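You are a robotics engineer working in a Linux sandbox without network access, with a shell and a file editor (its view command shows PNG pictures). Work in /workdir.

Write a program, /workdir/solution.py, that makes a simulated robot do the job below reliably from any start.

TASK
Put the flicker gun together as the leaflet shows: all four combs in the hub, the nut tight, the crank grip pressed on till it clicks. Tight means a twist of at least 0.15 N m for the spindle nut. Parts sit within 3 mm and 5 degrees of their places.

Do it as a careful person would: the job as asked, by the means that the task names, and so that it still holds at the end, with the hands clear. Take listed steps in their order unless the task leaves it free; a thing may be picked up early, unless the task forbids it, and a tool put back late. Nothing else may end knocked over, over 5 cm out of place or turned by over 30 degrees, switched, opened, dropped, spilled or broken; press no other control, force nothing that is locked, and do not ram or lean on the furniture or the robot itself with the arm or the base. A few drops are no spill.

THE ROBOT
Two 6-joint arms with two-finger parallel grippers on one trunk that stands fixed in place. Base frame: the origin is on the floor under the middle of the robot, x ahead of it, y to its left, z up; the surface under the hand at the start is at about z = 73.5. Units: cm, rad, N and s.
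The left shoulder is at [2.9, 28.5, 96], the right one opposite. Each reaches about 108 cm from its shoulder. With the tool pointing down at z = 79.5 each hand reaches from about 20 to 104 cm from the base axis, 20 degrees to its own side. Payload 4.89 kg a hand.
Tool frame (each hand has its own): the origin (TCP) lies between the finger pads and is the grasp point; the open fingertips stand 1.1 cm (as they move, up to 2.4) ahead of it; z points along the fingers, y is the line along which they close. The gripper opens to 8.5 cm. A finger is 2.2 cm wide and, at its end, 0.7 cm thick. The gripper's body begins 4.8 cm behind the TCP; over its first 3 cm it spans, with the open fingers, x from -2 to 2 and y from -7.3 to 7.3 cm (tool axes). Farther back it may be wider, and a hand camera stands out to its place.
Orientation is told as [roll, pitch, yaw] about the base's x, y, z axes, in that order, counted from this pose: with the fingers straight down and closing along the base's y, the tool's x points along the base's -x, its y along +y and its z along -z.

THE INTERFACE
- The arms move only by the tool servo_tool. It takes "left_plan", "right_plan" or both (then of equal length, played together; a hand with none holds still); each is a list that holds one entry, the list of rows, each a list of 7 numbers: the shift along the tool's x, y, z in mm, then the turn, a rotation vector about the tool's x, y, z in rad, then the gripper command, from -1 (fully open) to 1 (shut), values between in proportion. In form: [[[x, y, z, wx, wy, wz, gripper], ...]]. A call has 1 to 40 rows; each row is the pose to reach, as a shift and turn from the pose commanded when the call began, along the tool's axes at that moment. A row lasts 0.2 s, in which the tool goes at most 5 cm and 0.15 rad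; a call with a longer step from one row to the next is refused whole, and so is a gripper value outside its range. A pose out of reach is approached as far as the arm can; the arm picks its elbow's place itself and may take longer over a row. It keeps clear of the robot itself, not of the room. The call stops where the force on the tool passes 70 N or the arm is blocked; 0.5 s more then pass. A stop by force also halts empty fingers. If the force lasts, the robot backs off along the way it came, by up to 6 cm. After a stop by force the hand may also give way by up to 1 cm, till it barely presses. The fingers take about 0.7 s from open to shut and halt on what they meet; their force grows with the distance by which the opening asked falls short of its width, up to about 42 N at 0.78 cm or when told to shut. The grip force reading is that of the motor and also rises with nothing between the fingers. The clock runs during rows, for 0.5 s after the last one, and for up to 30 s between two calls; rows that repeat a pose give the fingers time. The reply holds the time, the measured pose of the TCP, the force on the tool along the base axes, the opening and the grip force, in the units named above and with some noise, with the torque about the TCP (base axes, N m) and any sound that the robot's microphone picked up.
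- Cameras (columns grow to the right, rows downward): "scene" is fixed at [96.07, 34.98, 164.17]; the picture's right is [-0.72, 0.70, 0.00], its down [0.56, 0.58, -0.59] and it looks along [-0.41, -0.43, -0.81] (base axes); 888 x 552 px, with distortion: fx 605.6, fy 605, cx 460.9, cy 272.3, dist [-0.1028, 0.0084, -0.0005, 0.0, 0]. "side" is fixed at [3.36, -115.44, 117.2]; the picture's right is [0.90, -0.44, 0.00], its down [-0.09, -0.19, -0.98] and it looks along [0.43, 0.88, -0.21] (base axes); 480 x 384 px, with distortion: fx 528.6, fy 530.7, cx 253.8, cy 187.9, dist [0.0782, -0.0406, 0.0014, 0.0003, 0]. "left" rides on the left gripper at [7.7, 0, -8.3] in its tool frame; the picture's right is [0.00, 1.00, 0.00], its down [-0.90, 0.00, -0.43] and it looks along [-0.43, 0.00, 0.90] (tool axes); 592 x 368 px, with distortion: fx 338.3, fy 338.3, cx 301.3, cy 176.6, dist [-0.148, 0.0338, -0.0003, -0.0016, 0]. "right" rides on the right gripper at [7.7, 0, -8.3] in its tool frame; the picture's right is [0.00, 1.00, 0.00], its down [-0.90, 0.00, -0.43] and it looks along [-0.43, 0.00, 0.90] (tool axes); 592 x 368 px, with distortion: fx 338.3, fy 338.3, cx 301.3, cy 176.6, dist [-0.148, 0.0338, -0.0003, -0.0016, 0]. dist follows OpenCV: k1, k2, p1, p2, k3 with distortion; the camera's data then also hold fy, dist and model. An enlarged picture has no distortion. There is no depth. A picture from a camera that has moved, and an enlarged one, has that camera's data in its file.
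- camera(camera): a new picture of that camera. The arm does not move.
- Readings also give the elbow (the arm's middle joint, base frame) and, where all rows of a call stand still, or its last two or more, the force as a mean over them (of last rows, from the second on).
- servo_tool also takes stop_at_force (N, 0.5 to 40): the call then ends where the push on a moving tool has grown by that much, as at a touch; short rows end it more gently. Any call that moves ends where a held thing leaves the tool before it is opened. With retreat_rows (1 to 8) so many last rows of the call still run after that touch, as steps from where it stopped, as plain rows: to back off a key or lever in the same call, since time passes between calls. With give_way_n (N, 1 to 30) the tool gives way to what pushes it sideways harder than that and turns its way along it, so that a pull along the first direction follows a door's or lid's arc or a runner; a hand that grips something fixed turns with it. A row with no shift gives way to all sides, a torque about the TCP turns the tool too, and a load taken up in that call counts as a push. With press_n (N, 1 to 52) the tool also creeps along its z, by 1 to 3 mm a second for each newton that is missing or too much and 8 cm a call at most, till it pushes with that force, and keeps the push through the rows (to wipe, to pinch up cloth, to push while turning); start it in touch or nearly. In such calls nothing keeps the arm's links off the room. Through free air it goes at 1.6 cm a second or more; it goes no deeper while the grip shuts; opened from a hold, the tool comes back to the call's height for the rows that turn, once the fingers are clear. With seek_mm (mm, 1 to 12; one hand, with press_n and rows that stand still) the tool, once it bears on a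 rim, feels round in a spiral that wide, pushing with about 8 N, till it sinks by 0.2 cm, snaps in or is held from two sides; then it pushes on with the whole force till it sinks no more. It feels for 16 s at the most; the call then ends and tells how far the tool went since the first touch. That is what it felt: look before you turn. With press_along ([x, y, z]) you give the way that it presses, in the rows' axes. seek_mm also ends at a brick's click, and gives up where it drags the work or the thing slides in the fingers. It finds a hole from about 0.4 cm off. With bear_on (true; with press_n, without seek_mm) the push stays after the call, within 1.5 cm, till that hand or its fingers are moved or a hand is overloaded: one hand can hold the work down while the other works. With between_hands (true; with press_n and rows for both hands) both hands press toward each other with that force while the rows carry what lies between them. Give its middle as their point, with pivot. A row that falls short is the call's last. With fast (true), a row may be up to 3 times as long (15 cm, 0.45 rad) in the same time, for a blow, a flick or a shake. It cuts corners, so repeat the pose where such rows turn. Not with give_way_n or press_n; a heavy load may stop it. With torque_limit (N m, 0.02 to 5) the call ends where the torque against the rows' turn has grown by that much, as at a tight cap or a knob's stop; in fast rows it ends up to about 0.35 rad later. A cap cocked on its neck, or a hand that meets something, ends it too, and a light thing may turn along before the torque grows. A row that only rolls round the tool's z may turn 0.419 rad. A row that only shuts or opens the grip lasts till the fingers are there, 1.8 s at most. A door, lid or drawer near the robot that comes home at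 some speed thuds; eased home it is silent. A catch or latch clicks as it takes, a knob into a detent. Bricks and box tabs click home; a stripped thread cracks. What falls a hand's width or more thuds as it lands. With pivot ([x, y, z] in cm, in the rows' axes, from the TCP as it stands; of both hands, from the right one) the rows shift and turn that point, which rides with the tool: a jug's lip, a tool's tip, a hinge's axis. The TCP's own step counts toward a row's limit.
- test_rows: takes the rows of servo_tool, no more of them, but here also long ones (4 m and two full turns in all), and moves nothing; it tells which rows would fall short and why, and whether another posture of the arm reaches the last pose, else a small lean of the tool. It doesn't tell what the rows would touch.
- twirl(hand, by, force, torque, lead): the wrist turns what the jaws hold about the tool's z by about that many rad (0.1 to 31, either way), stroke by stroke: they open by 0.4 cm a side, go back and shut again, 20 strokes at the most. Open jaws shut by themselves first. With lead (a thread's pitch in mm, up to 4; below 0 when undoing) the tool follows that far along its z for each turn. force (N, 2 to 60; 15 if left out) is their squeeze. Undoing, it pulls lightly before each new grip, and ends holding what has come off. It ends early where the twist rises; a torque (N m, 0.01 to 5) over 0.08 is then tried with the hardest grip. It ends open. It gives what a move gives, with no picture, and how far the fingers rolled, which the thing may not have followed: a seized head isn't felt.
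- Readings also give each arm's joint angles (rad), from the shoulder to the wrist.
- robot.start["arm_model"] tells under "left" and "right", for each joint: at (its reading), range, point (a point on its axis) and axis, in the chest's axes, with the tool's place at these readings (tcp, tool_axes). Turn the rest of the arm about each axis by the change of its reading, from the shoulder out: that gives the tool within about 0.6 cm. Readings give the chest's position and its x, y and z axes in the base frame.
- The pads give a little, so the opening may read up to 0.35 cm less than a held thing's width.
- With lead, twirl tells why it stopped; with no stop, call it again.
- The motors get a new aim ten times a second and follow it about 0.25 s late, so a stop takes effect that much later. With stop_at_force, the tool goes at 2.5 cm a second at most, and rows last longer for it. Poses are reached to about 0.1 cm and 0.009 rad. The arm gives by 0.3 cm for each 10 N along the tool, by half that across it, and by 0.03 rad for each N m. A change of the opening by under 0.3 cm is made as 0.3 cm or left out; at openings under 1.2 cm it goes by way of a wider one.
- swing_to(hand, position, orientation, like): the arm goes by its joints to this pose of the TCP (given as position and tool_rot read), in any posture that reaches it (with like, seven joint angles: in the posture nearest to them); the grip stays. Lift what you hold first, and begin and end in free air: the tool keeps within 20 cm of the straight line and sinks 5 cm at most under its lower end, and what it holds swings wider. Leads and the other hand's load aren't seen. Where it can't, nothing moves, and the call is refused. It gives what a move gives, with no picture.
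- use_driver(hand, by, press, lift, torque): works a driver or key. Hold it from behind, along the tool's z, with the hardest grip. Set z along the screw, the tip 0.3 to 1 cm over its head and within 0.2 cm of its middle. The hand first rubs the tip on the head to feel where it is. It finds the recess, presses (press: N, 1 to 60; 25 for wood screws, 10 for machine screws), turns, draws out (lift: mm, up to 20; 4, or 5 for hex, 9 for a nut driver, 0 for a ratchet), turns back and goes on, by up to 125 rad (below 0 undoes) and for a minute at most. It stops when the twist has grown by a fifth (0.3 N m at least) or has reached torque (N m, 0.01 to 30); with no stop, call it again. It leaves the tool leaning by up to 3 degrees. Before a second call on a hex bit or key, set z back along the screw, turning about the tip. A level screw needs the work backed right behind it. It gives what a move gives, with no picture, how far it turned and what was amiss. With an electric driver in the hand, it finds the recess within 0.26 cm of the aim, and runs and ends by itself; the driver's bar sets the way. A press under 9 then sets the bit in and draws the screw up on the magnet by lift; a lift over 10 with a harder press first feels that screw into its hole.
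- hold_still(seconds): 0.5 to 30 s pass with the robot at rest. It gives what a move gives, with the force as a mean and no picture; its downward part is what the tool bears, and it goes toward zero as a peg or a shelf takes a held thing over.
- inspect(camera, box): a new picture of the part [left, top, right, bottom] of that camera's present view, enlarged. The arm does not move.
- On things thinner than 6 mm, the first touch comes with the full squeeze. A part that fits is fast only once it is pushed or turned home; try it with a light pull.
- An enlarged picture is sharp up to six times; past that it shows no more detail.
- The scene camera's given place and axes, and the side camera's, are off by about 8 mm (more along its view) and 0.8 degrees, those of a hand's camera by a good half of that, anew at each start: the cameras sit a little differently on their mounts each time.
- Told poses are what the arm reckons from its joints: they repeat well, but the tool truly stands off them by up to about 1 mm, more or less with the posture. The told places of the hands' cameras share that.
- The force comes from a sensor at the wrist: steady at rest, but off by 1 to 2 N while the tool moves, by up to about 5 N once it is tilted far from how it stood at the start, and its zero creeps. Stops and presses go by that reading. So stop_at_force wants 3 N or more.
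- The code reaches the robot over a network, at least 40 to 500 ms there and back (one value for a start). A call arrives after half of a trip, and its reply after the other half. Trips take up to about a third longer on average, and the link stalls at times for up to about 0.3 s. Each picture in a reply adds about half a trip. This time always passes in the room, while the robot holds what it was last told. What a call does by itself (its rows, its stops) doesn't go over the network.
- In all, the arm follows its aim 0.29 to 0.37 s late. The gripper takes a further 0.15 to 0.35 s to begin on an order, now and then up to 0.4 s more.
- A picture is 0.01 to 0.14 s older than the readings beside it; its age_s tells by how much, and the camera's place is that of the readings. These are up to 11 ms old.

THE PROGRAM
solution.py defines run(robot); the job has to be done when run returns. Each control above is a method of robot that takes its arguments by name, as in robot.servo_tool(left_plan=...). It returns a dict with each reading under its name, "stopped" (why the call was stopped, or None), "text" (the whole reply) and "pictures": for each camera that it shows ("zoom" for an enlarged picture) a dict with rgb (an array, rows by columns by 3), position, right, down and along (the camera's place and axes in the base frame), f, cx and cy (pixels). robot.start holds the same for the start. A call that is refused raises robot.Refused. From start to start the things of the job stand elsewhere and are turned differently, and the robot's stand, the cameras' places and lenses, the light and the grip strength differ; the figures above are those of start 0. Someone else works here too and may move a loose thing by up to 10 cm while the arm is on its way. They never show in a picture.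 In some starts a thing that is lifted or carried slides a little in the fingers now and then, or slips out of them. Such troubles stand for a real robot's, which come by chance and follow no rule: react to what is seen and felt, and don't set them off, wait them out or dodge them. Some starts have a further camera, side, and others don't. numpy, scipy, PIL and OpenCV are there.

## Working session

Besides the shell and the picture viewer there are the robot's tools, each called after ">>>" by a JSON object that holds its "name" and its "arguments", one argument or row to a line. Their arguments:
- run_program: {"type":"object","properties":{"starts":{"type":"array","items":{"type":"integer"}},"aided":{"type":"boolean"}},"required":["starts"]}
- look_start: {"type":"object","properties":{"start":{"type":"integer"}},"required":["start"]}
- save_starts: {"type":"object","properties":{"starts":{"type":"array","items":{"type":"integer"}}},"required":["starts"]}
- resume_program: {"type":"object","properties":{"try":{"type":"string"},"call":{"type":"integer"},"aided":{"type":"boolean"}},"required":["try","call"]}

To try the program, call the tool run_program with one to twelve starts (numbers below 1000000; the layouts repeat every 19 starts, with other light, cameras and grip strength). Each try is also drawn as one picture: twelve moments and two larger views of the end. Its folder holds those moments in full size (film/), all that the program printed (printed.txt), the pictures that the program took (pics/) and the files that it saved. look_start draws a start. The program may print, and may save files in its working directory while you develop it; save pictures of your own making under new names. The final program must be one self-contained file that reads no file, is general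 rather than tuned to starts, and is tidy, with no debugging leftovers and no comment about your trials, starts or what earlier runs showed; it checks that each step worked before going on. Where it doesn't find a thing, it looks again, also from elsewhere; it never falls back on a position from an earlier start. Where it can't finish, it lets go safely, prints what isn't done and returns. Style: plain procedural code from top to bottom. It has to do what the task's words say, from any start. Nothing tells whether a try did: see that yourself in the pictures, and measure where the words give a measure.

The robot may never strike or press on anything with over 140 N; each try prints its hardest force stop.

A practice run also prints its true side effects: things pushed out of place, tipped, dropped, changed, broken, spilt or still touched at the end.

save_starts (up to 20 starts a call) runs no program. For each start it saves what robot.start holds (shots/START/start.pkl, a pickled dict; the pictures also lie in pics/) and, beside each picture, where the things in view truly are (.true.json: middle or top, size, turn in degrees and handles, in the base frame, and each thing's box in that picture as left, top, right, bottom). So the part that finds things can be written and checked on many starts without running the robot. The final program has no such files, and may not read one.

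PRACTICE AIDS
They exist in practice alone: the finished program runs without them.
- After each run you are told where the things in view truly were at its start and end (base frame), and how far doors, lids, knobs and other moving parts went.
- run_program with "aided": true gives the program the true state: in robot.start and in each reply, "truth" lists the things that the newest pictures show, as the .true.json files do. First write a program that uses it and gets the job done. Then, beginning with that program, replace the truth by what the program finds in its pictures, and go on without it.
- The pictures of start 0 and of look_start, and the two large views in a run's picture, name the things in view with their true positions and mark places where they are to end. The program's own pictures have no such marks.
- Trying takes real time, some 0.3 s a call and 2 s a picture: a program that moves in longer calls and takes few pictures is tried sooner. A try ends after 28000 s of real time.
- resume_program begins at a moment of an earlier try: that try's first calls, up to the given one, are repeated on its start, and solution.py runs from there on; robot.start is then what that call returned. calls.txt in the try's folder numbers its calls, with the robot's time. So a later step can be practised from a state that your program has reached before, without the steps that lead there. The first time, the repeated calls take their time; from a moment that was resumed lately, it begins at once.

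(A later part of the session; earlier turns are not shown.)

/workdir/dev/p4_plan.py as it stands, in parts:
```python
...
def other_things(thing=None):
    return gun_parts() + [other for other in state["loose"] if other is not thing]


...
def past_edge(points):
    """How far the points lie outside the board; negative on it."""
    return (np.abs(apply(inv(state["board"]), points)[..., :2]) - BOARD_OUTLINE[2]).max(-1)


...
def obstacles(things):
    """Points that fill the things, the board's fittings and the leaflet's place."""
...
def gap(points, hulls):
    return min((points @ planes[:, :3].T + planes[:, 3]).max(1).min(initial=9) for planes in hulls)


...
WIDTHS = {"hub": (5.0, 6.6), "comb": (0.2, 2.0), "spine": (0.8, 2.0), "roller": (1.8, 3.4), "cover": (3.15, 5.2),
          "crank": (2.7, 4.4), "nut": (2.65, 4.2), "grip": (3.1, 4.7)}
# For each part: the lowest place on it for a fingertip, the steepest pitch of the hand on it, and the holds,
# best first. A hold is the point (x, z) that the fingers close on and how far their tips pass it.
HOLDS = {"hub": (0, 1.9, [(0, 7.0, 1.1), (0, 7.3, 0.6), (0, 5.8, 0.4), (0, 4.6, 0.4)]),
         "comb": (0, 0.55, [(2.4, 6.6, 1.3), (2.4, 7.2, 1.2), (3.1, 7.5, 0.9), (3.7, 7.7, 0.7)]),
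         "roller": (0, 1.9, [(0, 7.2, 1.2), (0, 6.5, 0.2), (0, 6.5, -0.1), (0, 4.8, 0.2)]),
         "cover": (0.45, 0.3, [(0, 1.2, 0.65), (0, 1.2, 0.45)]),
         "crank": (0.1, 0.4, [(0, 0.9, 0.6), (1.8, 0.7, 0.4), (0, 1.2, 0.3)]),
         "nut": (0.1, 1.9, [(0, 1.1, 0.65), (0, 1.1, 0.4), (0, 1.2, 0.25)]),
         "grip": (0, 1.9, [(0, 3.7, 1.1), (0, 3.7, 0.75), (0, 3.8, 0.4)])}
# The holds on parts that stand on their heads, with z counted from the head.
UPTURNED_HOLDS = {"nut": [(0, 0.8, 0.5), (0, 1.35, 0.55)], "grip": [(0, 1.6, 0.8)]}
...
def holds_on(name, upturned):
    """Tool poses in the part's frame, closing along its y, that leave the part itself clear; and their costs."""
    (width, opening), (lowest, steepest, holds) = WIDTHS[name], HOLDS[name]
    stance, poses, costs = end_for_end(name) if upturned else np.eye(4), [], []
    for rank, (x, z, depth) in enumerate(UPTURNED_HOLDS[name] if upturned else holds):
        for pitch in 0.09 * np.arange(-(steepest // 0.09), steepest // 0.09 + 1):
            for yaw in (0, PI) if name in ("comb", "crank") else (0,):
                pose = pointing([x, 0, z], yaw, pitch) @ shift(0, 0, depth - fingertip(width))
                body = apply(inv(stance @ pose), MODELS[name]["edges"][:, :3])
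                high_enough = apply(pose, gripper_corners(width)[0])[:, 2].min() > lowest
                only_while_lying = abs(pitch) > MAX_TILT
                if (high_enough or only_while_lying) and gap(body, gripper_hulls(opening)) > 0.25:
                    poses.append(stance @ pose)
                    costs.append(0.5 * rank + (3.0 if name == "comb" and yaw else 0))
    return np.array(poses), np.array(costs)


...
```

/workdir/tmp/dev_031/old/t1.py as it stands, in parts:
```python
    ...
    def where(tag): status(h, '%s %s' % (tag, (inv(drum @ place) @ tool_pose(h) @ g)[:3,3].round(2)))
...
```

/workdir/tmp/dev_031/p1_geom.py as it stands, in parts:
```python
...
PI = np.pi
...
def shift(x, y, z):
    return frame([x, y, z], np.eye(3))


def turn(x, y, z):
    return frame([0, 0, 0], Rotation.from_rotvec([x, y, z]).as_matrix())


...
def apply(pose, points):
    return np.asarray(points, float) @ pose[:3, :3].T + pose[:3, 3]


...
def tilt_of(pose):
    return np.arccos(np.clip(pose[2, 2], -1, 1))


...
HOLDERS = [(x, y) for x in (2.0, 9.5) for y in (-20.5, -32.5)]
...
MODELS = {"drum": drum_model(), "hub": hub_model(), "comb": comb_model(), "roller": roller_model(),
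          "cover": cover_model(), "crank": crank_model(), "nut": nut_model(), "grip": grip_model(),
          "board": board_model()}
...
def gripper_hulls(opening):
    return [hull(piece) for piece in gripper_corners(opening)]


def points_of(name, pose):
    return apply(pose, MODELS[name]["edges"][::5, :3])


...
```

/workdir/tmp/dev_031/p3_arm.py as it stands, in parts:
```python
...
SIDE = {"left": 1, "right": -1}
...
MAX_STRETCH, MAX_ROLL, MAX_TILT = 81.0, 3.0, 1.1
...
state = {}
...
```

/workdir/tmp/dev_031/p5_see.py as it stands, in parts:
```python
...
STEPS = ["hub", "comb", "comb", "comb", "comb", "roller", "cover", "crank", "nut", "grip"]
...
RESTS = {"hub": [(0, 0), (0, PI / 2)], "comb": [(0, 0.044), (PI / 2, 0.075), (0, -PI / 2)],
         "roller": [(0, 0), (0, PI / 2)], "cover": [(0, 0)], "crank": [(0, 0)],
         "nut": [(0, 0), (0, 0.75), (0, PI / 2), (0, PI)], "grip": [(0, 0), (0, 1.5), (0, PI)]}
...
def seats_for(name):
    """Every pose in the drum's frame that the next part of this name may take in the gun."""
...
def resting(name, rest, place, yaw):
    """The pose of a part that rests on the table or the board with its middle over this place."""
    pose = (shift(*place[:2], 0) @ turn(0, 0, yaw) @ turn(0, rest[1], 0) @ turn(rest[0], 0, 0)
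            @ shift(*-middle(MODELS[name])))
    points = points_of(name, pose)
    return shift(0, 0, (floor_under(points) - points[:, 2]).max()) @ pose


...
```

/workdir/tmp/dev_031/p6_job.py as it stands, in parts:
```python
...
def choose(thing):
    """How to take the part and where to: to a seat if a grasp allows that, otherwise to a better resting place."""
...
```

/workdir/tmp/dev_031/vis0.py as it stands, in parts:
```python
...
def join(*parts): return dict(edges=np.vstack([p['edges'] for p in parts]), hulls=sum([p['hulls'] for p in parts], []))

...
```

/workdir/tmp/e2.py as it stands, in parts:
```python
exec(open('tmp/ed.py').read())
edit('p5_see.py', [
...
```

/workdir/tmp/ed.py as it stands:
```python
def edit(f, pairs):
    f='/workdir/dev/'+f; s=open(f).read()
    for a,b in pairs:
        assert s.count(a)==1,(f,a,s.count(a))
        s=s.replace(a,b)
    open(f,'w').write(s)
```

View /workdir/runs/032_start167/film.png

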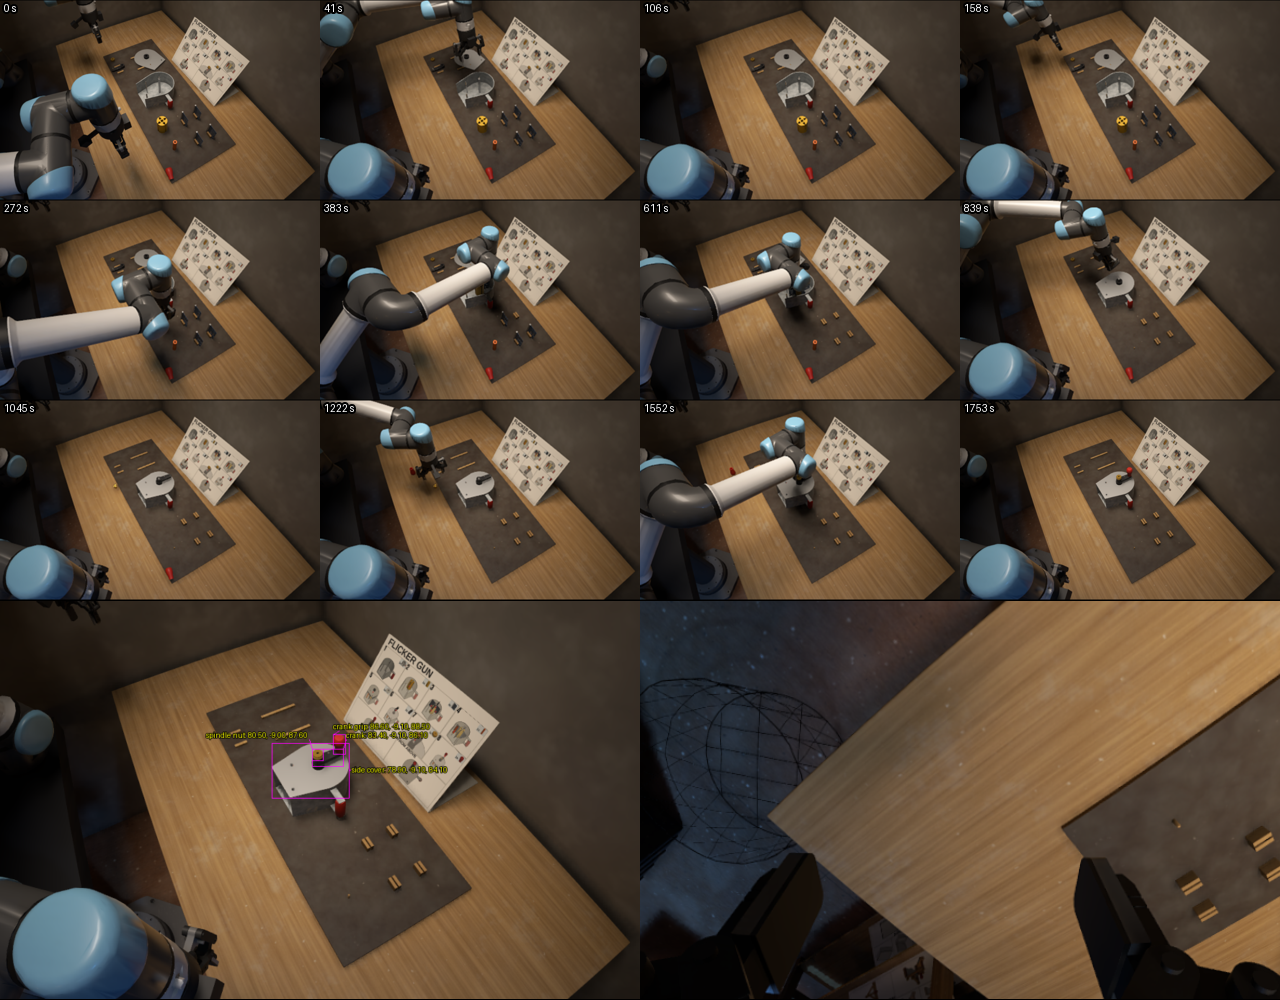

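>>> {"name": "run_program", "arguments": {
  "starts": [168,169,170,171,172,173,174,175,176,177,178,179],
  "aided": false
}}

```text
start 168: the program ran to its end; ended at 1224 s after 455 calls; force stops 0; side effects: none; picture: runs/033_start168/film.png
truly, at the start (base frame, cm): slotted hub middle [50.1, -3.3, 78.6], turned 81.0 degrees; spring comb middle [67.0, -26.8, 78.5], turned -90.0 degrees; spring comb middle [67.0, -38.8, 78.5], turned -90.0 degrees; spring comb middle [74.5, -26.8, 78.5], turned -90.0 degrees; spring comb middle [74.5, -38.8, 78.5], turned -90.0 degrees; flick roller middle [56.0, -36.0, 78.6], turned -90.0 degrees; side cover middle [71.9, 29.7, 76.0], turned -51.0 degrees; crank middle [53.4, 34.3, 75.5], turned 171.0 degrees; spindle nut middle [32.6, 21.0, 74.3], turned -38.0 degrees; crank grip middle [50.5, -41.1, 75.8], turned -47.0 degrees; gun drum middle [63.9, -6.6, 81.1], turned -90.0 degrees; flicker gun work board middle [65.0, -4.0, 74.9], turned -90.0 degrees
truly, at the end (base frame, cm): slotted hub middle [65.4, -3.8, 78.9], turned 93.0 degrees; spring comb middle [61.6, -4.0, 78.9], turned -177.0 degrees; spring comb middle [65.6, -7.6, 78.9], turned -87.0 degrees; spring comb middle [65.2, -0.1, 78.9], turned 93.0 degrees; spring comb middle [69.1, -3.7, 78.9], turned 3.0 degrees; flick roller middle [59.2, -0.5, 78.9], turned 16.0 degrees; side cover middle [63.8, -3.8, 84.1], turned -90.0 degrees; crank middle [68.3, -3.8, 86.1], turned 0.0 degrees; spindle nut middle [65.4, -3.8, 87.6], turned 172.0 degrees; crank grip middle [71.6, -3.8, 88.5], turned 105.0 degrees
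The flicker gun is put together.

start 169: the program ran to its end; ended at 1249 s after 441 calls; force stops 0; side effects: none; picture: runs/033_start169/film.png
truly, at the start (base frame, cm): slotted hub middle [54.2, -33.1, 78.6], turned 94.0 degrees; spring comb middle [67.0, -11.8, 78.5], turned -90.0 degrees; spring comb middle [67.0, -23.8, 78.5], turned -90.0 degrees; spring comb middle [74.5, -11.8, 78.5], turned -90.0 degrees; spring comb middle [74.5, -23.8, 78.5], turned -90.0 degrees; flick roller middle [56.0, -21.0, 78.6], turned -90.0 degrees; side cover middle [67.1, 35.0, 76.0], turned 159.0 degrees; crank middle [50.6, 49.2, 75.5], turned -104.0 degrees; spindle nut middle [45.5, 6.6, 74.6], turned -63.0 degrees; crank grip middle [58.8, -25.5, 75.8], turned -51.0 degrees; gun drum middle [63.9, 8.4, 81.1], turned -90.0 degrees; flicker gun work board middle [65.0, 11.0, 74.9], turned -90.0 degrees
truly, at the end (base frame, cm): slotted hub middle [65.6, 11.0, 78.9], turned 91.0 degrees; spring comb middle [61.8, 11.0, 78.9], turned -179.0 degrees; spring comb middle [65.7, 7.2, 78.9], turned -89.0 degrees; spring comb middle [69.3, 11.0, 78.9], turned 1.0 degrees; spring comb middle [65.5, 14.8, 78.9], turned 91.0 degrees; flick roller middle [59.5, 14.4, 78.9], turned -17.0 degrees; side cover middle [64.0, 11.0, 84.1], turned -90.0 degrees; crank middle [68.5, 11.0, 86.1], turned -1.0 degrees; spindle nut middle [65.6, 11.0, 87.6], turned 131.0 degrees; crank grip middle [71.8, 11.0, 88.5], turned -150.0 degrees
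The flicker gun is put together.

start 170: the program ran to its end; ended at 1455 s after 494 calls; force stops 0; side effects: none; picture: runs/033_start170/film.png
truly, at the start (base frame, cm): slotted hub middle [50.8, 6.5, 77.7], turned 89.0 degrees; spring comb middle [77.0, -11.8, 78.5], turned -90.0 degrees; spring comb middle [77.0, -23.8, 78.5], turned -90.0 degrees; spring comb middle [84.5, -11.9, 78.5], turned -90.0 degrees; spring comb middle [84.5, -23.9, 78.5], turned -90.0 degrees; flick roller middle [66.0, -21.0, 78.6], turned -90.0 degrees; side cover middle [83.6, 43.0, 76.0], turned -2.0 degrees; crank middle [59.5, 31.0, 75.5], turned -81.0 degrees; spindle nut middle [61.7, 1.8, 75.2], turned 1.0 degrees; crank grip middle [63.2, -7.9, 75.8], turned -42.0 degrees; gun drum middle [73.9, 8.4, 81.1], turned -90.0 degrees
truly, at the end (base frame, cm): slotted hub middle [75.5, 11.1, 78.9], turned 91.0 degrees; spring comb middle [75.5, 14.8, 78.9], turned 91.0 degrees; spring comb middle [79.3, 11.2, 78.9], turned 1.0 degrees; spring comb middle [71.8, 11.0, 78.9], turned -179.0 degrees; spring comb middle [75.7, 7.3, 78.9], turned -89.0 degrees; flick roller middle [69.3, 14.5, 78.9], turned -1.0 degrees; side cover middle [73.9, 11.1, 84.1], turned -90.0 degrees; crank middle [78.4, 11.1, 86.1], turned 0.0 degrees; spindle nut middle [75.5, 11.1, 87.6], turned -159.0 degrees; crank grip middle [81.7, 11.1, 88.5], turned -166.0 degrees
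While fitting the crank: the crank is no longer where it was seen.
The flicker gun is put together.

start 171: the program ran to its end; ended at 1153 s after 447 calls; force stops 0; side effects: none; picture: runs/033_start171/film.png
truly, at the start (base frame, cm): slotted hub middle [44.0, -16.5, 77.7], turned 80.0 degrees; spring comb middle [67.0, -26.8, 78.5], turned -90.0 degrees; spring comb middle [67.0, -38.8, 78.5], turned -90.0 degrees; spring comb middle [74.5, -26.8, 78.5], turned -90.0 degrees; spring comb middle [74.5, -38.8, 78.5], turned -90.0 degrees; flick roller middle [56.0, -36.0, 78.6], turned -90.0 degrees; side cover middle [65.5, 26.2, 76.0], turned -113.0 degrees; crank middle [45.8, 12.3, 75.2], turned -78.0 degrees; spindle nut middle [48.6, 22.2, 75.2], turned 175.0 degrees; crank grip middle [56.8, -22.2, 75.8], turned -120.0 degrees; gun drum middle [63.9, -6.6, 81.1], turned -90.0 degrees; flicker gun work board middle [65.0, -4.0, 74.9], turned -90.0 degrees
truly, at the end (base frame, cm): slotted hub middle [65.6, -3.9, 78.9], turned 89.0 degrees; spring comb middle [61.8, -3.8, 78.9], turned 179.0 degrees; spring comb middle [65.5, -7.7, 78.9], turned -91.0 degrees; spring comb middle [65.7, -0.2, 78.9], turned 89.0 degrees; spring comb middle [69.4, -4.0, 78.9], turned -1.0 degrees; flick roller middle [59.4, -0.5, 78.9], turned 16.0 degrees; side cover middle [63.9, -3.9, 84.1], turned -90.0 degrees; crank middle [68.5, -4.0, 86.1], turned 0.0 degrees; spindle nut middle [65.5, -4.0, 87.6], turned 26.0 degrees; crank grip middle [71.7, -4.0, 88.5], turned -137.0 degrees
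The flicker gun is put together.

start 172: the program ran to its end; ended at 1345 s after 433 calls; force stops 0; side effects: none; picture: runs/033_start172/film.png
truly, at the start (base frame, cm): slotted hub middle [48.6, -16.6, 78.6], turned 53.0 degrees; spring comb middle [67.0, -26.8, 78.5], turned -90.0 degrees; spring comb middle [67.0, -38.8, 78.5], turned -90.0 degrees; spring comb middle [74.5, -26.8, 78.5], turned -90.0 degrees; spring comb middle [74.5, -38.8, 78.5], turned -90.0 degrees; flick roller middle [56.0, -36.0, 78.6], turned -90.0 degrees; side cover middle [70.4, 22.1, 76.0], turned -78.0 degrees; crank middle [50.0, 22.1, 76.3], turned 111.0 degrees; spindle nut middle [48.4, 33.0, 75.2], turned 57.0 degrees; crank grip middle [51.5, -42.3, 75.8], turned 45.0 degrees; gun drum middle [63.9, -6.6, 81.1], turned -90.0 degrees; flicker gun work board middle [65.0, -4.0, 74.9], turned -90.0 degrees
truly, at the end (base frame, cm): slotted hub middle [65.5, -3.9, 78.9], turned 90.0 degrees; spring comb middle [61.7, -3.9, 78.9], turned 180.0 degrees; spring comb middle [65.4, -7.7, 78.9], turned -90.0 degrees; spring comb middle [69.2, -3.9, 78.9], turned 0.0 degrees; spring comb middle [65.4, -0.1, 78.9], turned 90.0 degrees; flick roller middle [59.2, -0.6, 78.9], turned 18.0 degrees; side cover middle [63.8, -3.9, 84.1], turned -90.0 degrees; crank middle [68.3, -3.9, 86.1], turned 0.0 degrees; spindle nut middle [65.4, -4.0, 87.6], turned -105.0 degrees; crank grip middle [71.6, -3.9, 88.5], turned 113.0 degrees
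The flicker gun is put together.

start 173: the program ran to its end; ended at 3039 s after 1188 calls; force stops 0; side effects: none; picture: runs/033_start173/film.png
truly, at the start (base frame, cm): slotted hub middle [58.7, -11.5, 78.6], turned -48.0 degrees; spring comb middle [67.0, -11.8, 78.5], turned -90.0 degrees; spring comb middle [67.0, -23.8, 78.5], turned -90.0 degrees; spring comb middle [74.5, -11.8, 78.5], turned -90.0 degrees; spring comb middle [74.5, -23.8, 78.5], turned -90.0 degrees; flick roller middle [56.0, -21.0, 78.6], turned -90.0 degrees; side cover middle [70.8, 45.0, 76.0], turned 15.0 degrees; crank middle [49.3, 49.1, 75.5], turned -139.0 degrees; spindle nut middle [54.5, 24.7, 75.2], turned -144.0 degrees; crank grip middle [45.4, -27.9, 75.2], turned -124.0 degrees; gun drum middle [63.9, 8.4, 81.1], turned -90.0 degrees; flicker gun work board middle [65.0, 11.0, 74.9], turned -90.0 degrees; leaflet middle [95.4, 12.1, 86.8], turned -91.0 degrees
truly, at the end (base frame, cm): slotted hub middle [65.6, 11.0, 78.9], turned 1.0 degrees; spring comb middle [65.6, 7.2, 78.9], turned -90.0 degrees; spring comb middle [55.8, -16.7, 77.0], turned 141.0 degrees; spring comb middle [65.5, 14.8, 78.9], turned 90.0 degrees; spring comb middle [69.3, 11.1, 78.9], turned 0.0 degrees; flick roller middle [56.0, -21.0, 78.6], turned -90.0 degrees; side cover middle [70.8, 45.0, 76.0], turned 15.0 degrees; crank middle [49.3, 49.1, 75.5], turned -139.0 degrees; spindle nut middle [54.5, 24.7, 75.2], turned -144.0 degrees; crank grip middle [45.4, -27.9, 75.2], turned -124.0 degrees
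While fitting the comb: the held part slipped from the fingers.
While fitting the comb: no grasp on the comb is within reach.
While fitting the comb: no grasp on the comb is within reach.
While fitting the comb: no grasp on the comb is within reach.
While fitting the comb: no grasp on the comb is within reach.
While fitting the comb: no grasp on the comb is within reach.
While fitting the comb: no grasp on the comb is within reach.
While fitting the comb: no grasp on the comb is within reach.
While fitting the comb: no grasp on the comb is within reach.
While fitting the comb: no grasp on the comb is within reach.
While fitting the comb: no grasp on the comb is within reach.
While fitting the comb: no grasp on the comb is within reach.
Not fitted: comb, roller, cover, crank, nut, grip.

start 174: the program ran to its end; ended at 1149 s after 424 calls; force stops 0; side effects: none; picture: runs/033_start174/film.png
truly, at the start (base frame, cm): slotted hub middle [40.7, -9.2, 77.7], turned -50.0 degrees; spring comb middle [67.0, -21.8, 78.5], turned -90.0 degrees; spring comb middle [67.0, -33.8, 78.5], turned -90.0 degrees; spring comb middle [74.5, -21.8, 78.5], turned -90.0 degrees; spring comb middle [74.5, -33.8, 78.5], turned -90.0 degrees; flick roller middle [56.0, -31.0, 78.6], turned -90.0 degrees; side cover middle [68.4, 28.4, 76.0], turned -87.0 degrees; crank middle [55.2, 38.2, 75.5], turned -85.0 degrees; spindle nut middle [33.2, 14.9, 74.3], turned -22.0 degrees; crank grip middle [55.0, -45.8, 75.4], turned -169.0 degrees; gun drum middle [63.9, -1.6, 81.1], turned -90.0 degrees; flicker gun work board middle [65.0, 1.0, 74.9], turned -90.0 degrees
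truly, at the end (base frame, cm): slotted hub middle [65.5, 1.2, 78.9], turned -90.0 degrees; spring comb middle [61.7, 1.1, 78.9], turned -180.0 degrees; spring comb middle [65.6, -2.6, 78.9], turned -90.0 degrees; spring comb middle [69.3, 1.2, 78.9], turned 0.0 degrees; spring comb middle [65.5, 4.9, 78.9], turned 90.0 degrees; flick roller middle [59.4, 4.5, 78.9], turned 0.0 degrees; side cover middle [64.0, 1.2, 84.1], turned -90.0 degrees; crank middle [68.5, 1.1, 86.1], turned 0.0 degrees; spindle nut middle [65.6, 1.1, 87.6], turned -158.0 degrees; crank grip middle [71.7, 1.1, 88.5], turned -138.0 degrees
The flicker gun is put together.

start 175: the program ran to its end; ended at 1367 s after 444 calls; force stops 0; side effects: none; picture: runs/033_start175/film.png
truly, at the start (base frame, cm): slotted hub middle [70.4, -7.6, 78.6], turned 173.0 degrees; spring comb middle [82.0, -11.9, 78.5], turned -90.0 degrees; spring comb middle [82.0, -23.9, 78.5], turned -90.0 degrees; spring comb middle [89.5, -11.9, 78.5], turned -90.0 degrees; spring comb middle [89.5, -23.9, 78.5], turned -90.0 degrees; flick roller middle [71.0, -21.0, 78.6], turned -90.0 degrees; side cover middle [85.6, 36.2, 76.0], turned -76.0 degrees; crank middle [66.5, 35.5, 76.2], turned 31.0 degrees; spindle nut middle [72.2, 23.8, 75.2], turned -91.0 degrees; crank grip middle [67.6, -26.6, 75.8], turned -43.0 degrees
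truly, at the end (base frame, cm): slotted hub middle [80.4, 11.0, 78.9], turned -180.0 degrees; spring comb middle [80.4, 14.8, 78.9], turned 90.0 degrees; spring comb middle [84.2, 11.0, 78.9], turned 0.0 degrees; spring comb middle [76.7, 11.0, 78.9], turned -180.0 degrees; spring comb middle [80.4, 7.3, 78.9], turned -90.0 degrees; flick roller middle [74.3, 14.4, 78.9], turned -15.0 degrees; side cover middle [78.8, 11.0, 84.1], turned -90.0 degrees; crank middle [83.4, 11.0, 86.1], turned 0.0 degrees; spindle nut middle [80.5, 11.0, 87.6], turned 176.0 degrees; crank grip middle [86.7, 11.0, 88.5], turned 122.0 degrees
The flicker gun is put together.

start 176: the program ran to its end; ended at 1186 s after 436 calls; force stops 0; side effects: none; picture: runs/033_start176/film.png
truly, at the start (base frame, cm): slotted hub middle [63.5, -25.7, 78.6], turned 149.0 degrees; spring comb middle [77.0, -26.8, 78.5], turned -90.0 degrees; spring comb middle [77.0, -38.8, 78.5], turned -90.0 degrees; spring comb middle [84.5, -26.9, 78.5], turned -90.0 degrees; spring comb middle [84.5, -38.9, 78.5], turned -90.0 degrees; flick roller middle [66.0, -36.0, 78.6], turned -90.0 degrees; side cover middle [82.2, 32.3, 75.9], turned 151.0 degrees; crank middle [65.7, 16.6, 75.5], turned 72.0 degrees; spindle nut middle [41.8, 5.9, 74.3], turned -129.0 degrees; crank grip middle [57.2, -42.6, 75.7], turned 124.0 degrees; gun drum middle [73.9, -6.6, 81.1], turned -90.0 degrees
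truly, at the end (base frame, cm): slotted hub middle [75.5, -4.1, 78.9], turned 179.0 degrees; spring comb middle [71.7, -3.9, 78.9], turned 179.0 degrees; spring comb middle [75.4, -7.8, 78.9], turned -91.0 degrees; spring comb middle [75.6, -0.3, 78.9], turned 89.0 degrees; spring comb middle [79.2, -4.2, 78.9], turned -1.0 degrees; flick roller middle [69.3, -0.7, 78.9], turned -1.0 degrees; side cover middle [73.8, -4.1, 84.1], turned -90.0 degrees; crank middle [78.4, -4.1, 86.1], turned -1.0 degrees; spindle nut middle [75.4, -4.1, 87.6], turned 88.0 degrees; crank grip middle [81.6, -4.2, 88.5], turned 102.0 degrees
The flicker gun is put together.

start 177: the program ran to its end; ended at 1176 s after 440 calls; force stops 0; side effects: none; picture: runs/033_start177/film.png
truly, at the start (base frame, cm): slotted hub middle [68.1, -23.6, 78.6], turned 150.0 degrees; spring comb middle [77.0, -21.8, 78.5], turned -90.0 degrees; spring comb middle [77.0, -33.8, 78.5], turned -90.0 degrees; spring comb middle [84.5, -21.9, 78.5], turned -90.0 degrees; spring comb middle [84.5, -33.9, 78.5], turned -90.0 degrees; flick roller middle [66.0, -31.0, 78.6], turned -90.0 degrees; side cover middle [82.0, 33.1, 76.0], turned -118.0 degrees; crank middle [56.9, 35.7, 75.5], turned -168.0 degrees; spindle nut middle [66.9, 28.6, 75.2], turned -59.0 degrees; crank grip middle [65.4, -42.1, 75.8], turned 66.0 degrees; gun drum middle [73.9, -1.6, 81.1], turned -90.0 degrees; flicker gun work board middle [75.0, 1.0, 74.9], turned -90.0 degrees
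truly, at the end (base frame, cm): slotted hub middle [75.4, 1.0, 78.9], turned -180.0 degrees; spring comb middle [71.7, 1.0, 78.9], turned -180.0 degrees; spring comb middle [75.5, -2.8, 78.9], turned -90.0 degrees; spring comb middle [75.4, 4.8, 78.9], turned 90.0 degrees; spring comb middle [79.2, 1.0, 78.9], turned 0.0 degrees; flick roller middle [69.3, 4.3, 78.9], turned 0.0 degrees; side cover middle [73.8, 0.9, 84.1], turned -90.0 degrees; crank middle [78.4, 0.9, 86.1], turned 0.0 degrees; spindle nut middle [75.4, 1.0, 87.6], turned 126.0 degrees; crank grip middle [81.6, 0.9, 88.5], turned 125.0 degrees
The flicker gun is put together.

start 178: the program ran to its end; ended at 1291 s after 509 calls; force stops 0; side effects: none; picture: runs/033_start178/film.png
truly, at the start (base frame, cm): slotted hub middle [54.0, -33.3, 78.6], turned -62.0 degrees; spring comb middle [72.0, -16.8, 78.5], turned -90.0 degrees; spring comb middle [72.0, -28.8, 78.5], turned -90.0 degrees; spring comb middle [79.5, -16.8, 78.5], turned -90.0 degrees; spring comb middle [79.5, -28.8, 78.5], turned -90.0 degrees; flick roller middle [61.0, -26.0, 78.6], turned -90.0 degrees; side cover middle [75.9, 37.9, 76.0], turned 63.0 degrees; crank middle [56.4, 32.3, 76.3], turned -105.0 degrees; spindle nut middle [38.9, 26.3, 74.3], turned 16.0 degrees; crank grip middle [54.7, -5.7, 75.8], turned -7.0 degrees; gun drum middle [68.9, 3.4, 81.1], turned -90.0 degrees; flicker gun work board middle [70.0, 6.0, 74.9], turned -90.0 degrees
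truly, at the end (base frame, cm): slotted hub middle [70.5, 6.1, 78.9], turned 1.0 degrees; spring comb middle [66.7, 6.1, 78.9], turned -179.0 degrees; spring comb middle [70.6, 2.4, 78.9], turned -89.0 degrees; spring comb middle [74.2, 6.2, 78.9], turned 1.0 degrees; spring comb middle [70.4, 9.9, 78.9], turned 91.0 degrees; flick roller middle [64.3, 9.5, 78.9], turned 0.0 degrees; side cover middle [68.9, 6.2, 84.1], turned -90.0 degrees; crank middle [73.4, 6.2, 86.1], turned 0.0 degrees; spindle nut middle [70.5, 6.1, 87.6], turned -137.0 degrees; crank grip middle [76.6, 6.2, 88.5], turned -151.0 degrees
While fitting the crank: the held part slipped from the fingers.
The flicker gun is put together.

start 179: the program ran to its end; ended at 1162 s after 434 calls; force stops 0; side effects: none; picture: runs/033_start179/film.png
truly, at the start (base frame, cm): slotted hub middle [60.3, -47.9, 78.6], turned -85.0 degrees; spring comb middle [77.0, -26.8, 78.5], turned -90.0 degrees; spring comb middle [77.0, -38.8, 78.5], turned -90.0 degrees; spring comb middle [84.5, -26.8, 78.5], turned -90.0 degrees; spring comb middle [84.5, -38.8, 78.5], turned -90.0 degrees; flick roller middle [66.0, -36.0, 78.6], turned -90.0 degrees; side cover middle [84.5, 26.3, 76.0], turned -171.0 degrees; crank middle [54.6, 22.8, 74.6], turned 85.0 degrees; spindle nut middle [65.7, 11.1, 75.2], turned 71.0 degrees; crank grip middle [59.7, -14.8, 75.8], turned -95.0 degrees; gun drum middle [73.9, -6.6, 81.1], turned -90.0 degrees; flicker gun work board middle [75.0, -4.0, 74.9], turned -90.0 degrees
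truly, at the end (base frame, cm): slotted hub middle [75.5, -3.8, 78.9], turned -90.0 degrees; spring comb middle [71.7, -3.8, 78.9], turned 180.0 degrees; spring comb middle [75.5, -7.5, 78.9], turned -90.0 degrees; spring comb middle [75.6, 0.0, 78.9], turned 90.0 degrees; spring comb middle [79.3, -3.8, 78.9], turned 0.0 degrees; flick roller middle [69.4, -0.5, 78.9], turned 0.0 degrees; side cover middle [73.9, -3.7, 84.1], turned -89.0 degrees; crank middle [78.5, -3.7, 86.1], turned 0.0 degrees; spindle nut middle [75.6, -3.8, 87.6], turned -89.0 degrees; crank grip middle [81.7, -3.7, 88.5], turned -165.0 degrees
The flicker gun is put together.
```

View /workdir/runs/033_start173/film.png

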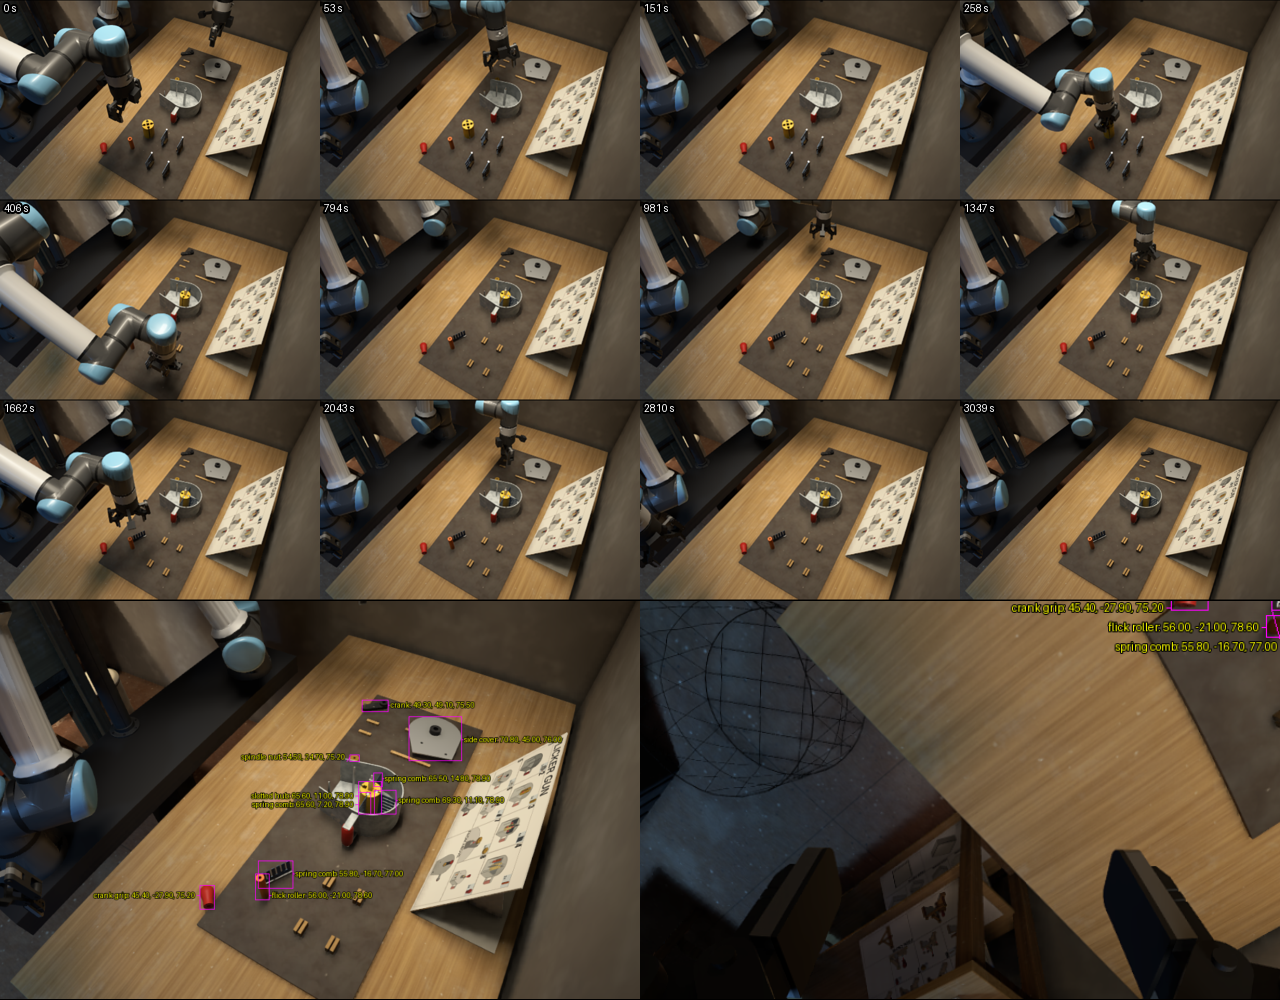

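```bash
cd /workdir; cp solution.py tmp/solution_033.py; cp -r dev tmp/dev_033; ls runs/033_start173; ls runs/033_start173/pics | wc -l; ls runs/033_start173/pics | tail -12; cat tmp/load153.py; ls runs/033_start173/film
```

```text
calls.txt
film
film.png
pics
printed.txt
solution.py
890
983_zoom.json
983_zoom.png
985_zoom.json
985_zoom.png
988_zoom.json
988_zoom.png
990_zoom.json
990_zoom.png
994_zoom.json
994_zoom.png
997_zoom.json
997_zoom.png
import glob, json, pickle, sys
for _f in sorted(glob.glob('/workdir/dev/p[0-9]_*.py')): exec(open(_f).read())
def pic(run,n,mount=CAMERA,width=8.5):
    d='/workdir/runs/%s/pics/%03d_zoom'%(run,n); j=json.load(open(d+'.json')); rgb=cv2.imread(d+'.png')[:,:,::-1].copy()
    cam=frame(j['position'],Rotation.from_matrix(np.transpose([j['right'],j['down'],j['along']])).as_matrix()); tool=cam@inv(CAMERA)
    return {'rgb':rgb,'size':np.array(rgb.shape[1::-1]),'f':j['f'],'centre':np.array([j['cx'],j['cy']]),'tool':tool,'camera':tool@mount,'blockers':moved_hulls(gripper_hulls(width)[:6],tool),**gradients(rgb),'id':n}
def fmt(T): return '[%.2f %.2f %.2f] tilt %.1f'%(*T[:3,3],np.degrees(tilt_of(T)))
def overlay(model,pose,v,sc=1):
    im=np.ascontiguousarray(np.uint8(255*(v['rgb'][:,:,::-1]/255.)**0.7)); im=cv2.resize(im,None,fx=sc,fy=sc,interpolation=cv2.INTER_CUBIC)
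    for x,y in (visible_edges(model,pose,v)[1]+0.5)*sc-0.5: cv2.circle(im,(int(x*16),int(y*16)),16,(0,255,0),-1,cv2.LINE_AA,4)
    return im
00_0s.png
01_53s.png
02_151s.png
03_258s.png
04_406s.png
05_794s.png
06_981s.png
07_1347s.png
08_1662s.png
09_2043s.png
10_2810s.png
11_3039s.png
```

```bash
cd /workdir; cat > tmp/psweep2.py <<'EOF'
import glob, time, sys, os
D=os.environ.get('D','dev')
for _f in sorted(glob.glob('/workdir/%s/p[0-9]_*.py'%D)): exec(open(_f).read())
state.update(loose=[],fitted=[],blocked=[],surveys=1)
for h in SIDE: state[h]={'shoulder':np.array([6.0,42.0*SIDE[h],96.0])}
tl=lambda T:np.degrees(np.arccos(np.clip(-T[2,2],-1,1)))
def setup(x,y,k):
    state['board']=shift(x,y,74.4); state['drum']=shift(x+0.5,y,74.4); state['fitted']=[]
    for n in STEPS[:k]: state['fitted'].append({'name':n,'pose':seats_for(n)[0]})
    rest=[]
    for i,n in enumerate(STEPS):
        if i<=k: continue
        if n=='comb': rest.append({'name':n,'pose':state['board']@shift(*HOLDERS[4-i],0)@turn(0,0,-PI/2)})
        if n=='roller': rest.append({'name':n,'pose':state['board']@shift(-9,-32,0)})
        if n=='cover': rest.append({'name':n,'pose':state['board']@shift(5,30,0.8)})
        if n=='crank': rest.append({'name':n,'pose':state['board']@shift(-14,36,0)})
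    return rest
def chain(name,pose,others):
    out=[]
    for _ in range(4):
        th={'name':name,'pose':pose}; state['loose']=others+[th]; t=time.process_time()
        try: r=choose(th)
        except Trouble: out.append('none'); return False,out
        out.append('%s %s tilt->%.0f tool %.0f/%.0f cost %.1f cpu %.1f'%('D' if 'seat' in r else 'R',r['kind'],np.degrees(tilt_of(r['goal'])),tl(r['pose']@r['grasp']),tl(r['goal']@r['grasp']),r['cost'],time.process_time()-t))
        if 'seat' in r: return True,out
        pose=r['goal']
    return False,out
if sys.argv[1]=='173':
    others=setup(65,11,4)
    for yaw in np.arange(8)*PI/8:
        state['loose']=others; print(round(np.degrees(yaw)),chain('comb',resting('comb',(0,-PI/2),[55.8,-16.7],yaw),others))
    sys.exit()
rng=np.random.default_rng(int(sys.argv[1])); N=int(sys.argv[2])
CASES={'hub':[0],'comb':[1,2,3,4],'roller':[5],'cover':[6],'crank':[7],'nut':[8],'grip':[9]}
for name in sys.argv[3].split(','):
  for rest in RESTS[name]:
    lens=[]
    for i in range(N):
        x,y=rng.uniform(64,81),rng.uniform(-12,12); others=setup(x,y,rng.choice(CASES[name])); state['loose']=others
        tree=cKDTree(obstacles(other_things())[:,:2])
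        while True:
            p=[x+rng.uniform(-24,14),y+(rng.uniform(-42,10) if name in('hub','comb','roller','grip') else rng.uniform(-10,40))]
            pose=resting(name,rest,p,rng.uniform(0,2*PI)); pts=points_of(name,pose)
            if tree.query(pts[:,:2])[0].min()>0.3 and norm(np.array(p)-[x-2,y])>10 and np.ptp(np.sign(past_edge(pts)))==0: break
        ok,out=chain(name,pose,others); lens.append(len(out) if ok else 0)
        if len(sys.argv)>4 and (not ok or len(out)>3): print('  ',name,np.round(np.array(p)-[x,y],1),round(x),' | '.join(out))
    print(name,np.round(rest,2),'none/1/2/3 picks:',np.bincount(lens),flush=True)
EOF
(python3 tmp/psweep2.py 0 30 hub,roller,cover,crank > tmp/a.txt & python3 tmp/psweep2.py 173; python3 tmp/psweep2.py 0 30 comb; wait); cat tmp/a.txt
```

```text
0 (True, ['R comb tilt->3 tool 59/33 cost 4.9 cpu 0.2', 'D comb tilt->0 tool 3/0 cost 0.9 cpu 0.1'])
22 (True, ['R comb tilt->3 tool 59/33 cost 4.9 cpu 0.1', 'D comb tilt->0 tool 3/0 cost 0.9 cpu 0.1'])
45 (False, ['none'])
68 (False, ['none'])
90 (False, ['none'])
112 (True, ['R comb tilt->3 tool 59/33 cost 5.5 cpu 0.1', 'D comb tilt->0 tool 3/0 cost 0.9 cpu 0.1'])
135 (True, ['R comb tilt->3 tool 59/33 cost 4.9 cpu 0.1', 'D comb tilt->0 tool 3/0 cost 0.9 cpu 0.1'])
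158 (True, ['R comb tilt->3 tool 59/33 cost 4.9 cpu 0.1', 'D comb tilt->0 tool 3/0 cost 0.9 cpu 0.1'])
comb [0.   0.04] none/1/2/3 picks: [ 2 28]
comb [1.57 0.08] none/1/2/3 picks: [ 4  0 26]
comb [ 0.   -1.57] none/1/2/3 picks: [17 10  3]
hub [0 0] none/1/2/3 picks: [ 0 30]
hub [0.   1.57] none/1/2/3 picks: [ 0 19 11]
roller [0 0] none/1/2/3 picks: [ 0 30]
roller [0.   1.57] none/1/2/3 picks: [ 1 17 12]
cover [0 0] none/1/2/3 picks: [ 0 30]
crank [0 0] none/1/2/3 picks: [ 4 26]
```

```bash
cd /workdir; cat > tmp/holds2.py <<'EOF'
import glob
for _f in sorted(glob.glob('/workdir/tmp/dev_033/p[0-9]_*.py')): exec(open(_f).read())
for name in HOLDS:
  for up in (False,True) if name in UPTURNED_HOLDS else (False,):
    P,C=holds_on(name,up); w=WIDTHS[name][0]
    g=np.array([gap(apply(inv(p),MODELS[name]['edges'][:,:3]),gripper_hulls(w)) for p in P])
    pit=np.degrees(np.arctan2(P[:,0,2],-P[:,2,2]))
    print(name,up,len(P),'pitch %.0f..%.0f'%(pit.min(),pit.max()),'gap closed min %.2f'%g.min(), 'bad',[(round(a),c) for a,c,x in zip(pit,C,g) if x<-0.2])
EOF
python3 tmp/holds2.py; grep -h "plan direct.* comb " runs/02[5-7]*/log.txt runs/031*/log.txt | sed 's/.*grasp \[\([^]]*\)\] lean \([^ ]*\) \([^ ]*\) head \([^ ]*\).*/\3 \4/' | sort | uniq -c | sort -k1,1nr | head -20; grep -n "square_on\|holds_on\|grasps_on\|plan_either_end" dev/p*.py
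```

```text
hub False 172 pitch -108..108 gap closed min -0.06 bad []
comb False 104 pitch -31..31 gap closed min -0.20 bad [(26, np.float64(3.0)), (31, np.float64(3.0))]
roller False 172 pitch -108..108 gap closed min -0.00 bad []
cover False 10 pitch -15..15 gap closed min -0.11 bad []
crank False 38 pitch -21..21 gap closed min -0.04 bad []
nut False 99 pitch -108..108 gap closed min -0.02 bad []
nut True 66 pitch -175..180 gap closed min -0.02 bad []
grip False 129 pitch -108..108 gap closed min -0.00 bad []
grip True 43 pitch -175..180 gap closed min -0.00 bad []
    113 -0.0 0.0
     37 -5.2 0.0
     26 5.2 0.0
      8 -15.5 0.0
      2 -10.3 0.0
      1 -20.6 0.0
dev/p4_plan.py:98:def holds_on(name, upturned):
dev/p4_plan.py:127:def grasps_on(thing):
dev/p4_plan.py:132:    poses, costs = holds_on(name, name in UPTURNED_HOLDS and upward[2] < -0.5)
dev/p4_plan.py:150:def plan(thing, cloud, goals, approach, square_on=False):
dev/p4_plan.py:152:    kind, grasps, costs = grasps_on(thing)
dev/p4_plan.py:159:    if square_on:
dev/p4_plan.py:183:def plan_either_end(thing, goals, approach, square_on=False):
dev/p4_plan.py:187:    plans = [plan({"name": name, "pose": pose}, cloud, goals, approach, square_on) for pose in poses]
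dev/p6_job.py:216:    choice = plan_either_end(thing, seats, ENTRIES[name][0] + 0.5, name == "nut")
dev/p6_job.py:221:        choice = plan_either_end(thing, [resting(name, rest, place, k * PI / 12) for k in range(24)], 5)
```

```bash
cd /workdir; python3 - <<'EOF'
exec(open('tmp/ed.py').read())
src=open('dev/p4_plan.py').read()
a=src.index('# For each part: the lowest place on it'); b=src.index('# The holds on parts that stand on their heads')
src=src[:a]+'''# For each part: the lowest place on it for a fingertip, the steepest pitch of the hand on it for putting it on, and
# the holds, best first. A hold is the point (x, z) that the fingers close on and how far their tips pass it.
HOLDS = {"hub": (0, 1.1, [(0, 7.0, 1.1), (0, 7.3, 0.6), (0, 5.8, 0.4), (0, 4.6, 0.4)]),
         "comb": (0, 0.55, [(2.4, 6.6, 1.3), (2.4, 7.2, 1.2), (3.1, 7.5, 0.9), (3.7, 7.7, 0.7)]),
         "roller": (0, 1.1, [(0, 7.2, 1.2), (0, 6.5, 0.2), (0, 6.5, -0.1), (0, 4.8, 0.2)]),
         "cover": (0.45, 0.3, [(0, 1.2, 0.65), (0, 1.2, 0.45)]),
         "crank": (0.1, 0.4, [(0, 0.9, 0.6), (1.8, 0.7, 0.4), (0, 1.2, 0.3)]),
         "nut": (0.1, 0, [(0, 1.1, 0.65), (0, 1.1, 0.4), (0, 1.2, 0.25)]),
         "grip": (0, 1.1, [(0, 3.7, 1.1), (0, 3.7, 0.75), (0, 3.8, 0.4)])}
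'''+src[b:]
open('dev/p4_plan.py','w').write(src)
edit('p4_plan.py',[
('def holds_on(name, upturned):','def holds_on(name, upturned, to_seat):'),
('''    for rank, (x, z, depth) in enumerate(UPTURNED_HOLDS[name] if upturned else holds):
        for pitch in 0.09 * np.arange(-(steepest // 0.09), steepest // 0.09 + 1):
''','''    steps = (steepest if to_seat else 1.9) // 0.09
    for rank, (x, z, depth) in enumerate(UPTURNED_HOLDS[name] if upturned else holds):
        for pitch in 0.09 * np.arange(-steps, steps + 1):
'''),
('''                only_while_lying = abs(pitch) > MAX_TILT
                if (high_enough or only_while_lying) and gap(body, gripper_hulls(opening)) > 0.25:
''','''                only_while_lying = abs(pitch) > MAX_TILT
                clear = gap(body, gripper_hulls(opening)) > 0.25 and gap(body, gripper_hulls(width)) > -0.15
                if clear and (high_enough or only_while_lying):
'''),
('def grasps_on(thing):','def grasps_on(thing, to_seat):'),
('upward[2] < -0.5)','upward[2] < -0.5, to_seat)'),
('''def plan(thing, cloud, goals, approach, square_on=False):
    """The easiest way to move the thing to one of the goals, coming down on it from approach above; or None."""
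    kind, grasps, costs = grasps_on(thing)
    width, opening = WIDTHS[kind]
''','''def plan(thing, cloud, goals, approach, to_seat):
    """The easiest way to move the thing to one of the goals, coming down on it from approach above; or None."""
    kind, grasps, costs = grasps_on(thing, to_seat)
    width, opening = WIDTHS[kind]
'''),
('''    if square_on:
        costs = np.where(grasps[:, 2, 2] < -0.9999, costs, np.inf)
''',''),
('def plan_either_end(thing, goals, approach, square_on=False):','def plan_either_end(thing, goals, approach, to_seat):'),
('cloud, goals, approach, square_on) for pose','cloud, goals, approach, to_seat) for pose'),
])
edit('p6_job.py',[('ENTRIES[name][0] + 0.5, name == "nut")','ENTRIES[name][0] + 0.5, to_seat=True)'),
('''        choice = plan_either_end(thing, [resting(name, rest, place, k * PI / 12) for k in range(24)], 5)
''','''        goals = [resting(name, rest, place, k * PI / 12) for k in range(24)]
        choice = plan_either_end(thing, goals, 5, to_seat=False)
''')])
EOF
(python3 tmp/psweep2.py 0 30 hub,roller,cover,crank v > tmp/a.txt & python3 tmp/psweep2.py 173; python3 tmp/psweep2.py 0 30 comb v; wait); cat tmp/a.txt
```

```text
0 (True, ['R comb tilt->3 tool 49/44 cost 3.6 cpu 0.7', 'D comb tilt->0 tool 3/0 cost 0.9 cpu 0.1'])
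22 (True, ['R comb tilt->3 tool 49/44 cost 3.8 cpu 0.1', 'D comb tilt->0 tool 3/0 cost 0.9 cpu 0.1'])
45 (True, ['R comb tilt->3 tool 33/59 cost 4.8 cpu 0.2', 'D comb tilt->0 tool 3/0 cost 0.9 cpu 0.1'])
68 (True, ['R comb tilt->3 tool 44/49 cost 6.6 cpu 0.2', 'D comb tilt->0 tool 3/0 cost 1.6 cpu 0.1'])
90 (True, ['R comb tilt->3 tool 44/49 cost 3.7 cpu 0.1', 'D comb tilt->0 tool 3/0 cost 0.9 cpu 0.1'])
112 (True, ['R comb tilt->3 tool 44/49 cost 3.7 cpu 0.1', 'D comb tilt->0 tool 3/0 cost 0.9 cpu 0.1'])
135 (True, ['R comb tilt->3 tool 49/44 cost 3.7 cpu 0.1', 'D comb tilt->0 tool 3/0 cost 0.9 cpu 0.1'])
158 (True, ['R comb tilt->3 tool 49/44 cost 3.6 cpu 0.1', 'D comb tilt->0 tool 3/0 cost 0.9 cpu 0.1'])
   comb [ -3.  -11.1] 75 none
   comb [ -2.7 -11.9] 67 none
comb [0.   0.04] none/1/2/3 picks: [ 2 28]
   comb [  6.4 -17. ] 75 none
   comb [ 13.  -15.8] 78 none
   comb [  7.2 -11.6] 75 none
   comb [ 9.8 -9.2] 78 none
comb [1.57 0.08] none/1/2/3 picks: [ 4  0 26]
   comb [ -2.7 -10.9] 80 none
   comb [10.7 -1.7] 78 none
comb [ 0.   -1.57] none/1/2/3 picks: [ 2 10 17  1]
hub [0 0] none/1/2/3 picks: [ 0 30]
hub [0.   1.57] none/1/2/3 picks: [ 0 19 11]
roller [0 0] none/1/2/3 picks: [ 0 30]
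   roller [  5.3 -35.6] 75 none
roller [0.   1.57] none/1/2/3 picks: [ 1 17 12]
cover [0 0] none/1/2/3 picks: [ 0 30]
   crank [-8.1 -9.6] 70 none
   crank [12.1 -7.4] 80 none
   crank [12.1 -6. ] 78 none
   crank [-0.5 10.2] 67 none
crank [0 0] none/1/2/3 picks: [ 4 26]
```

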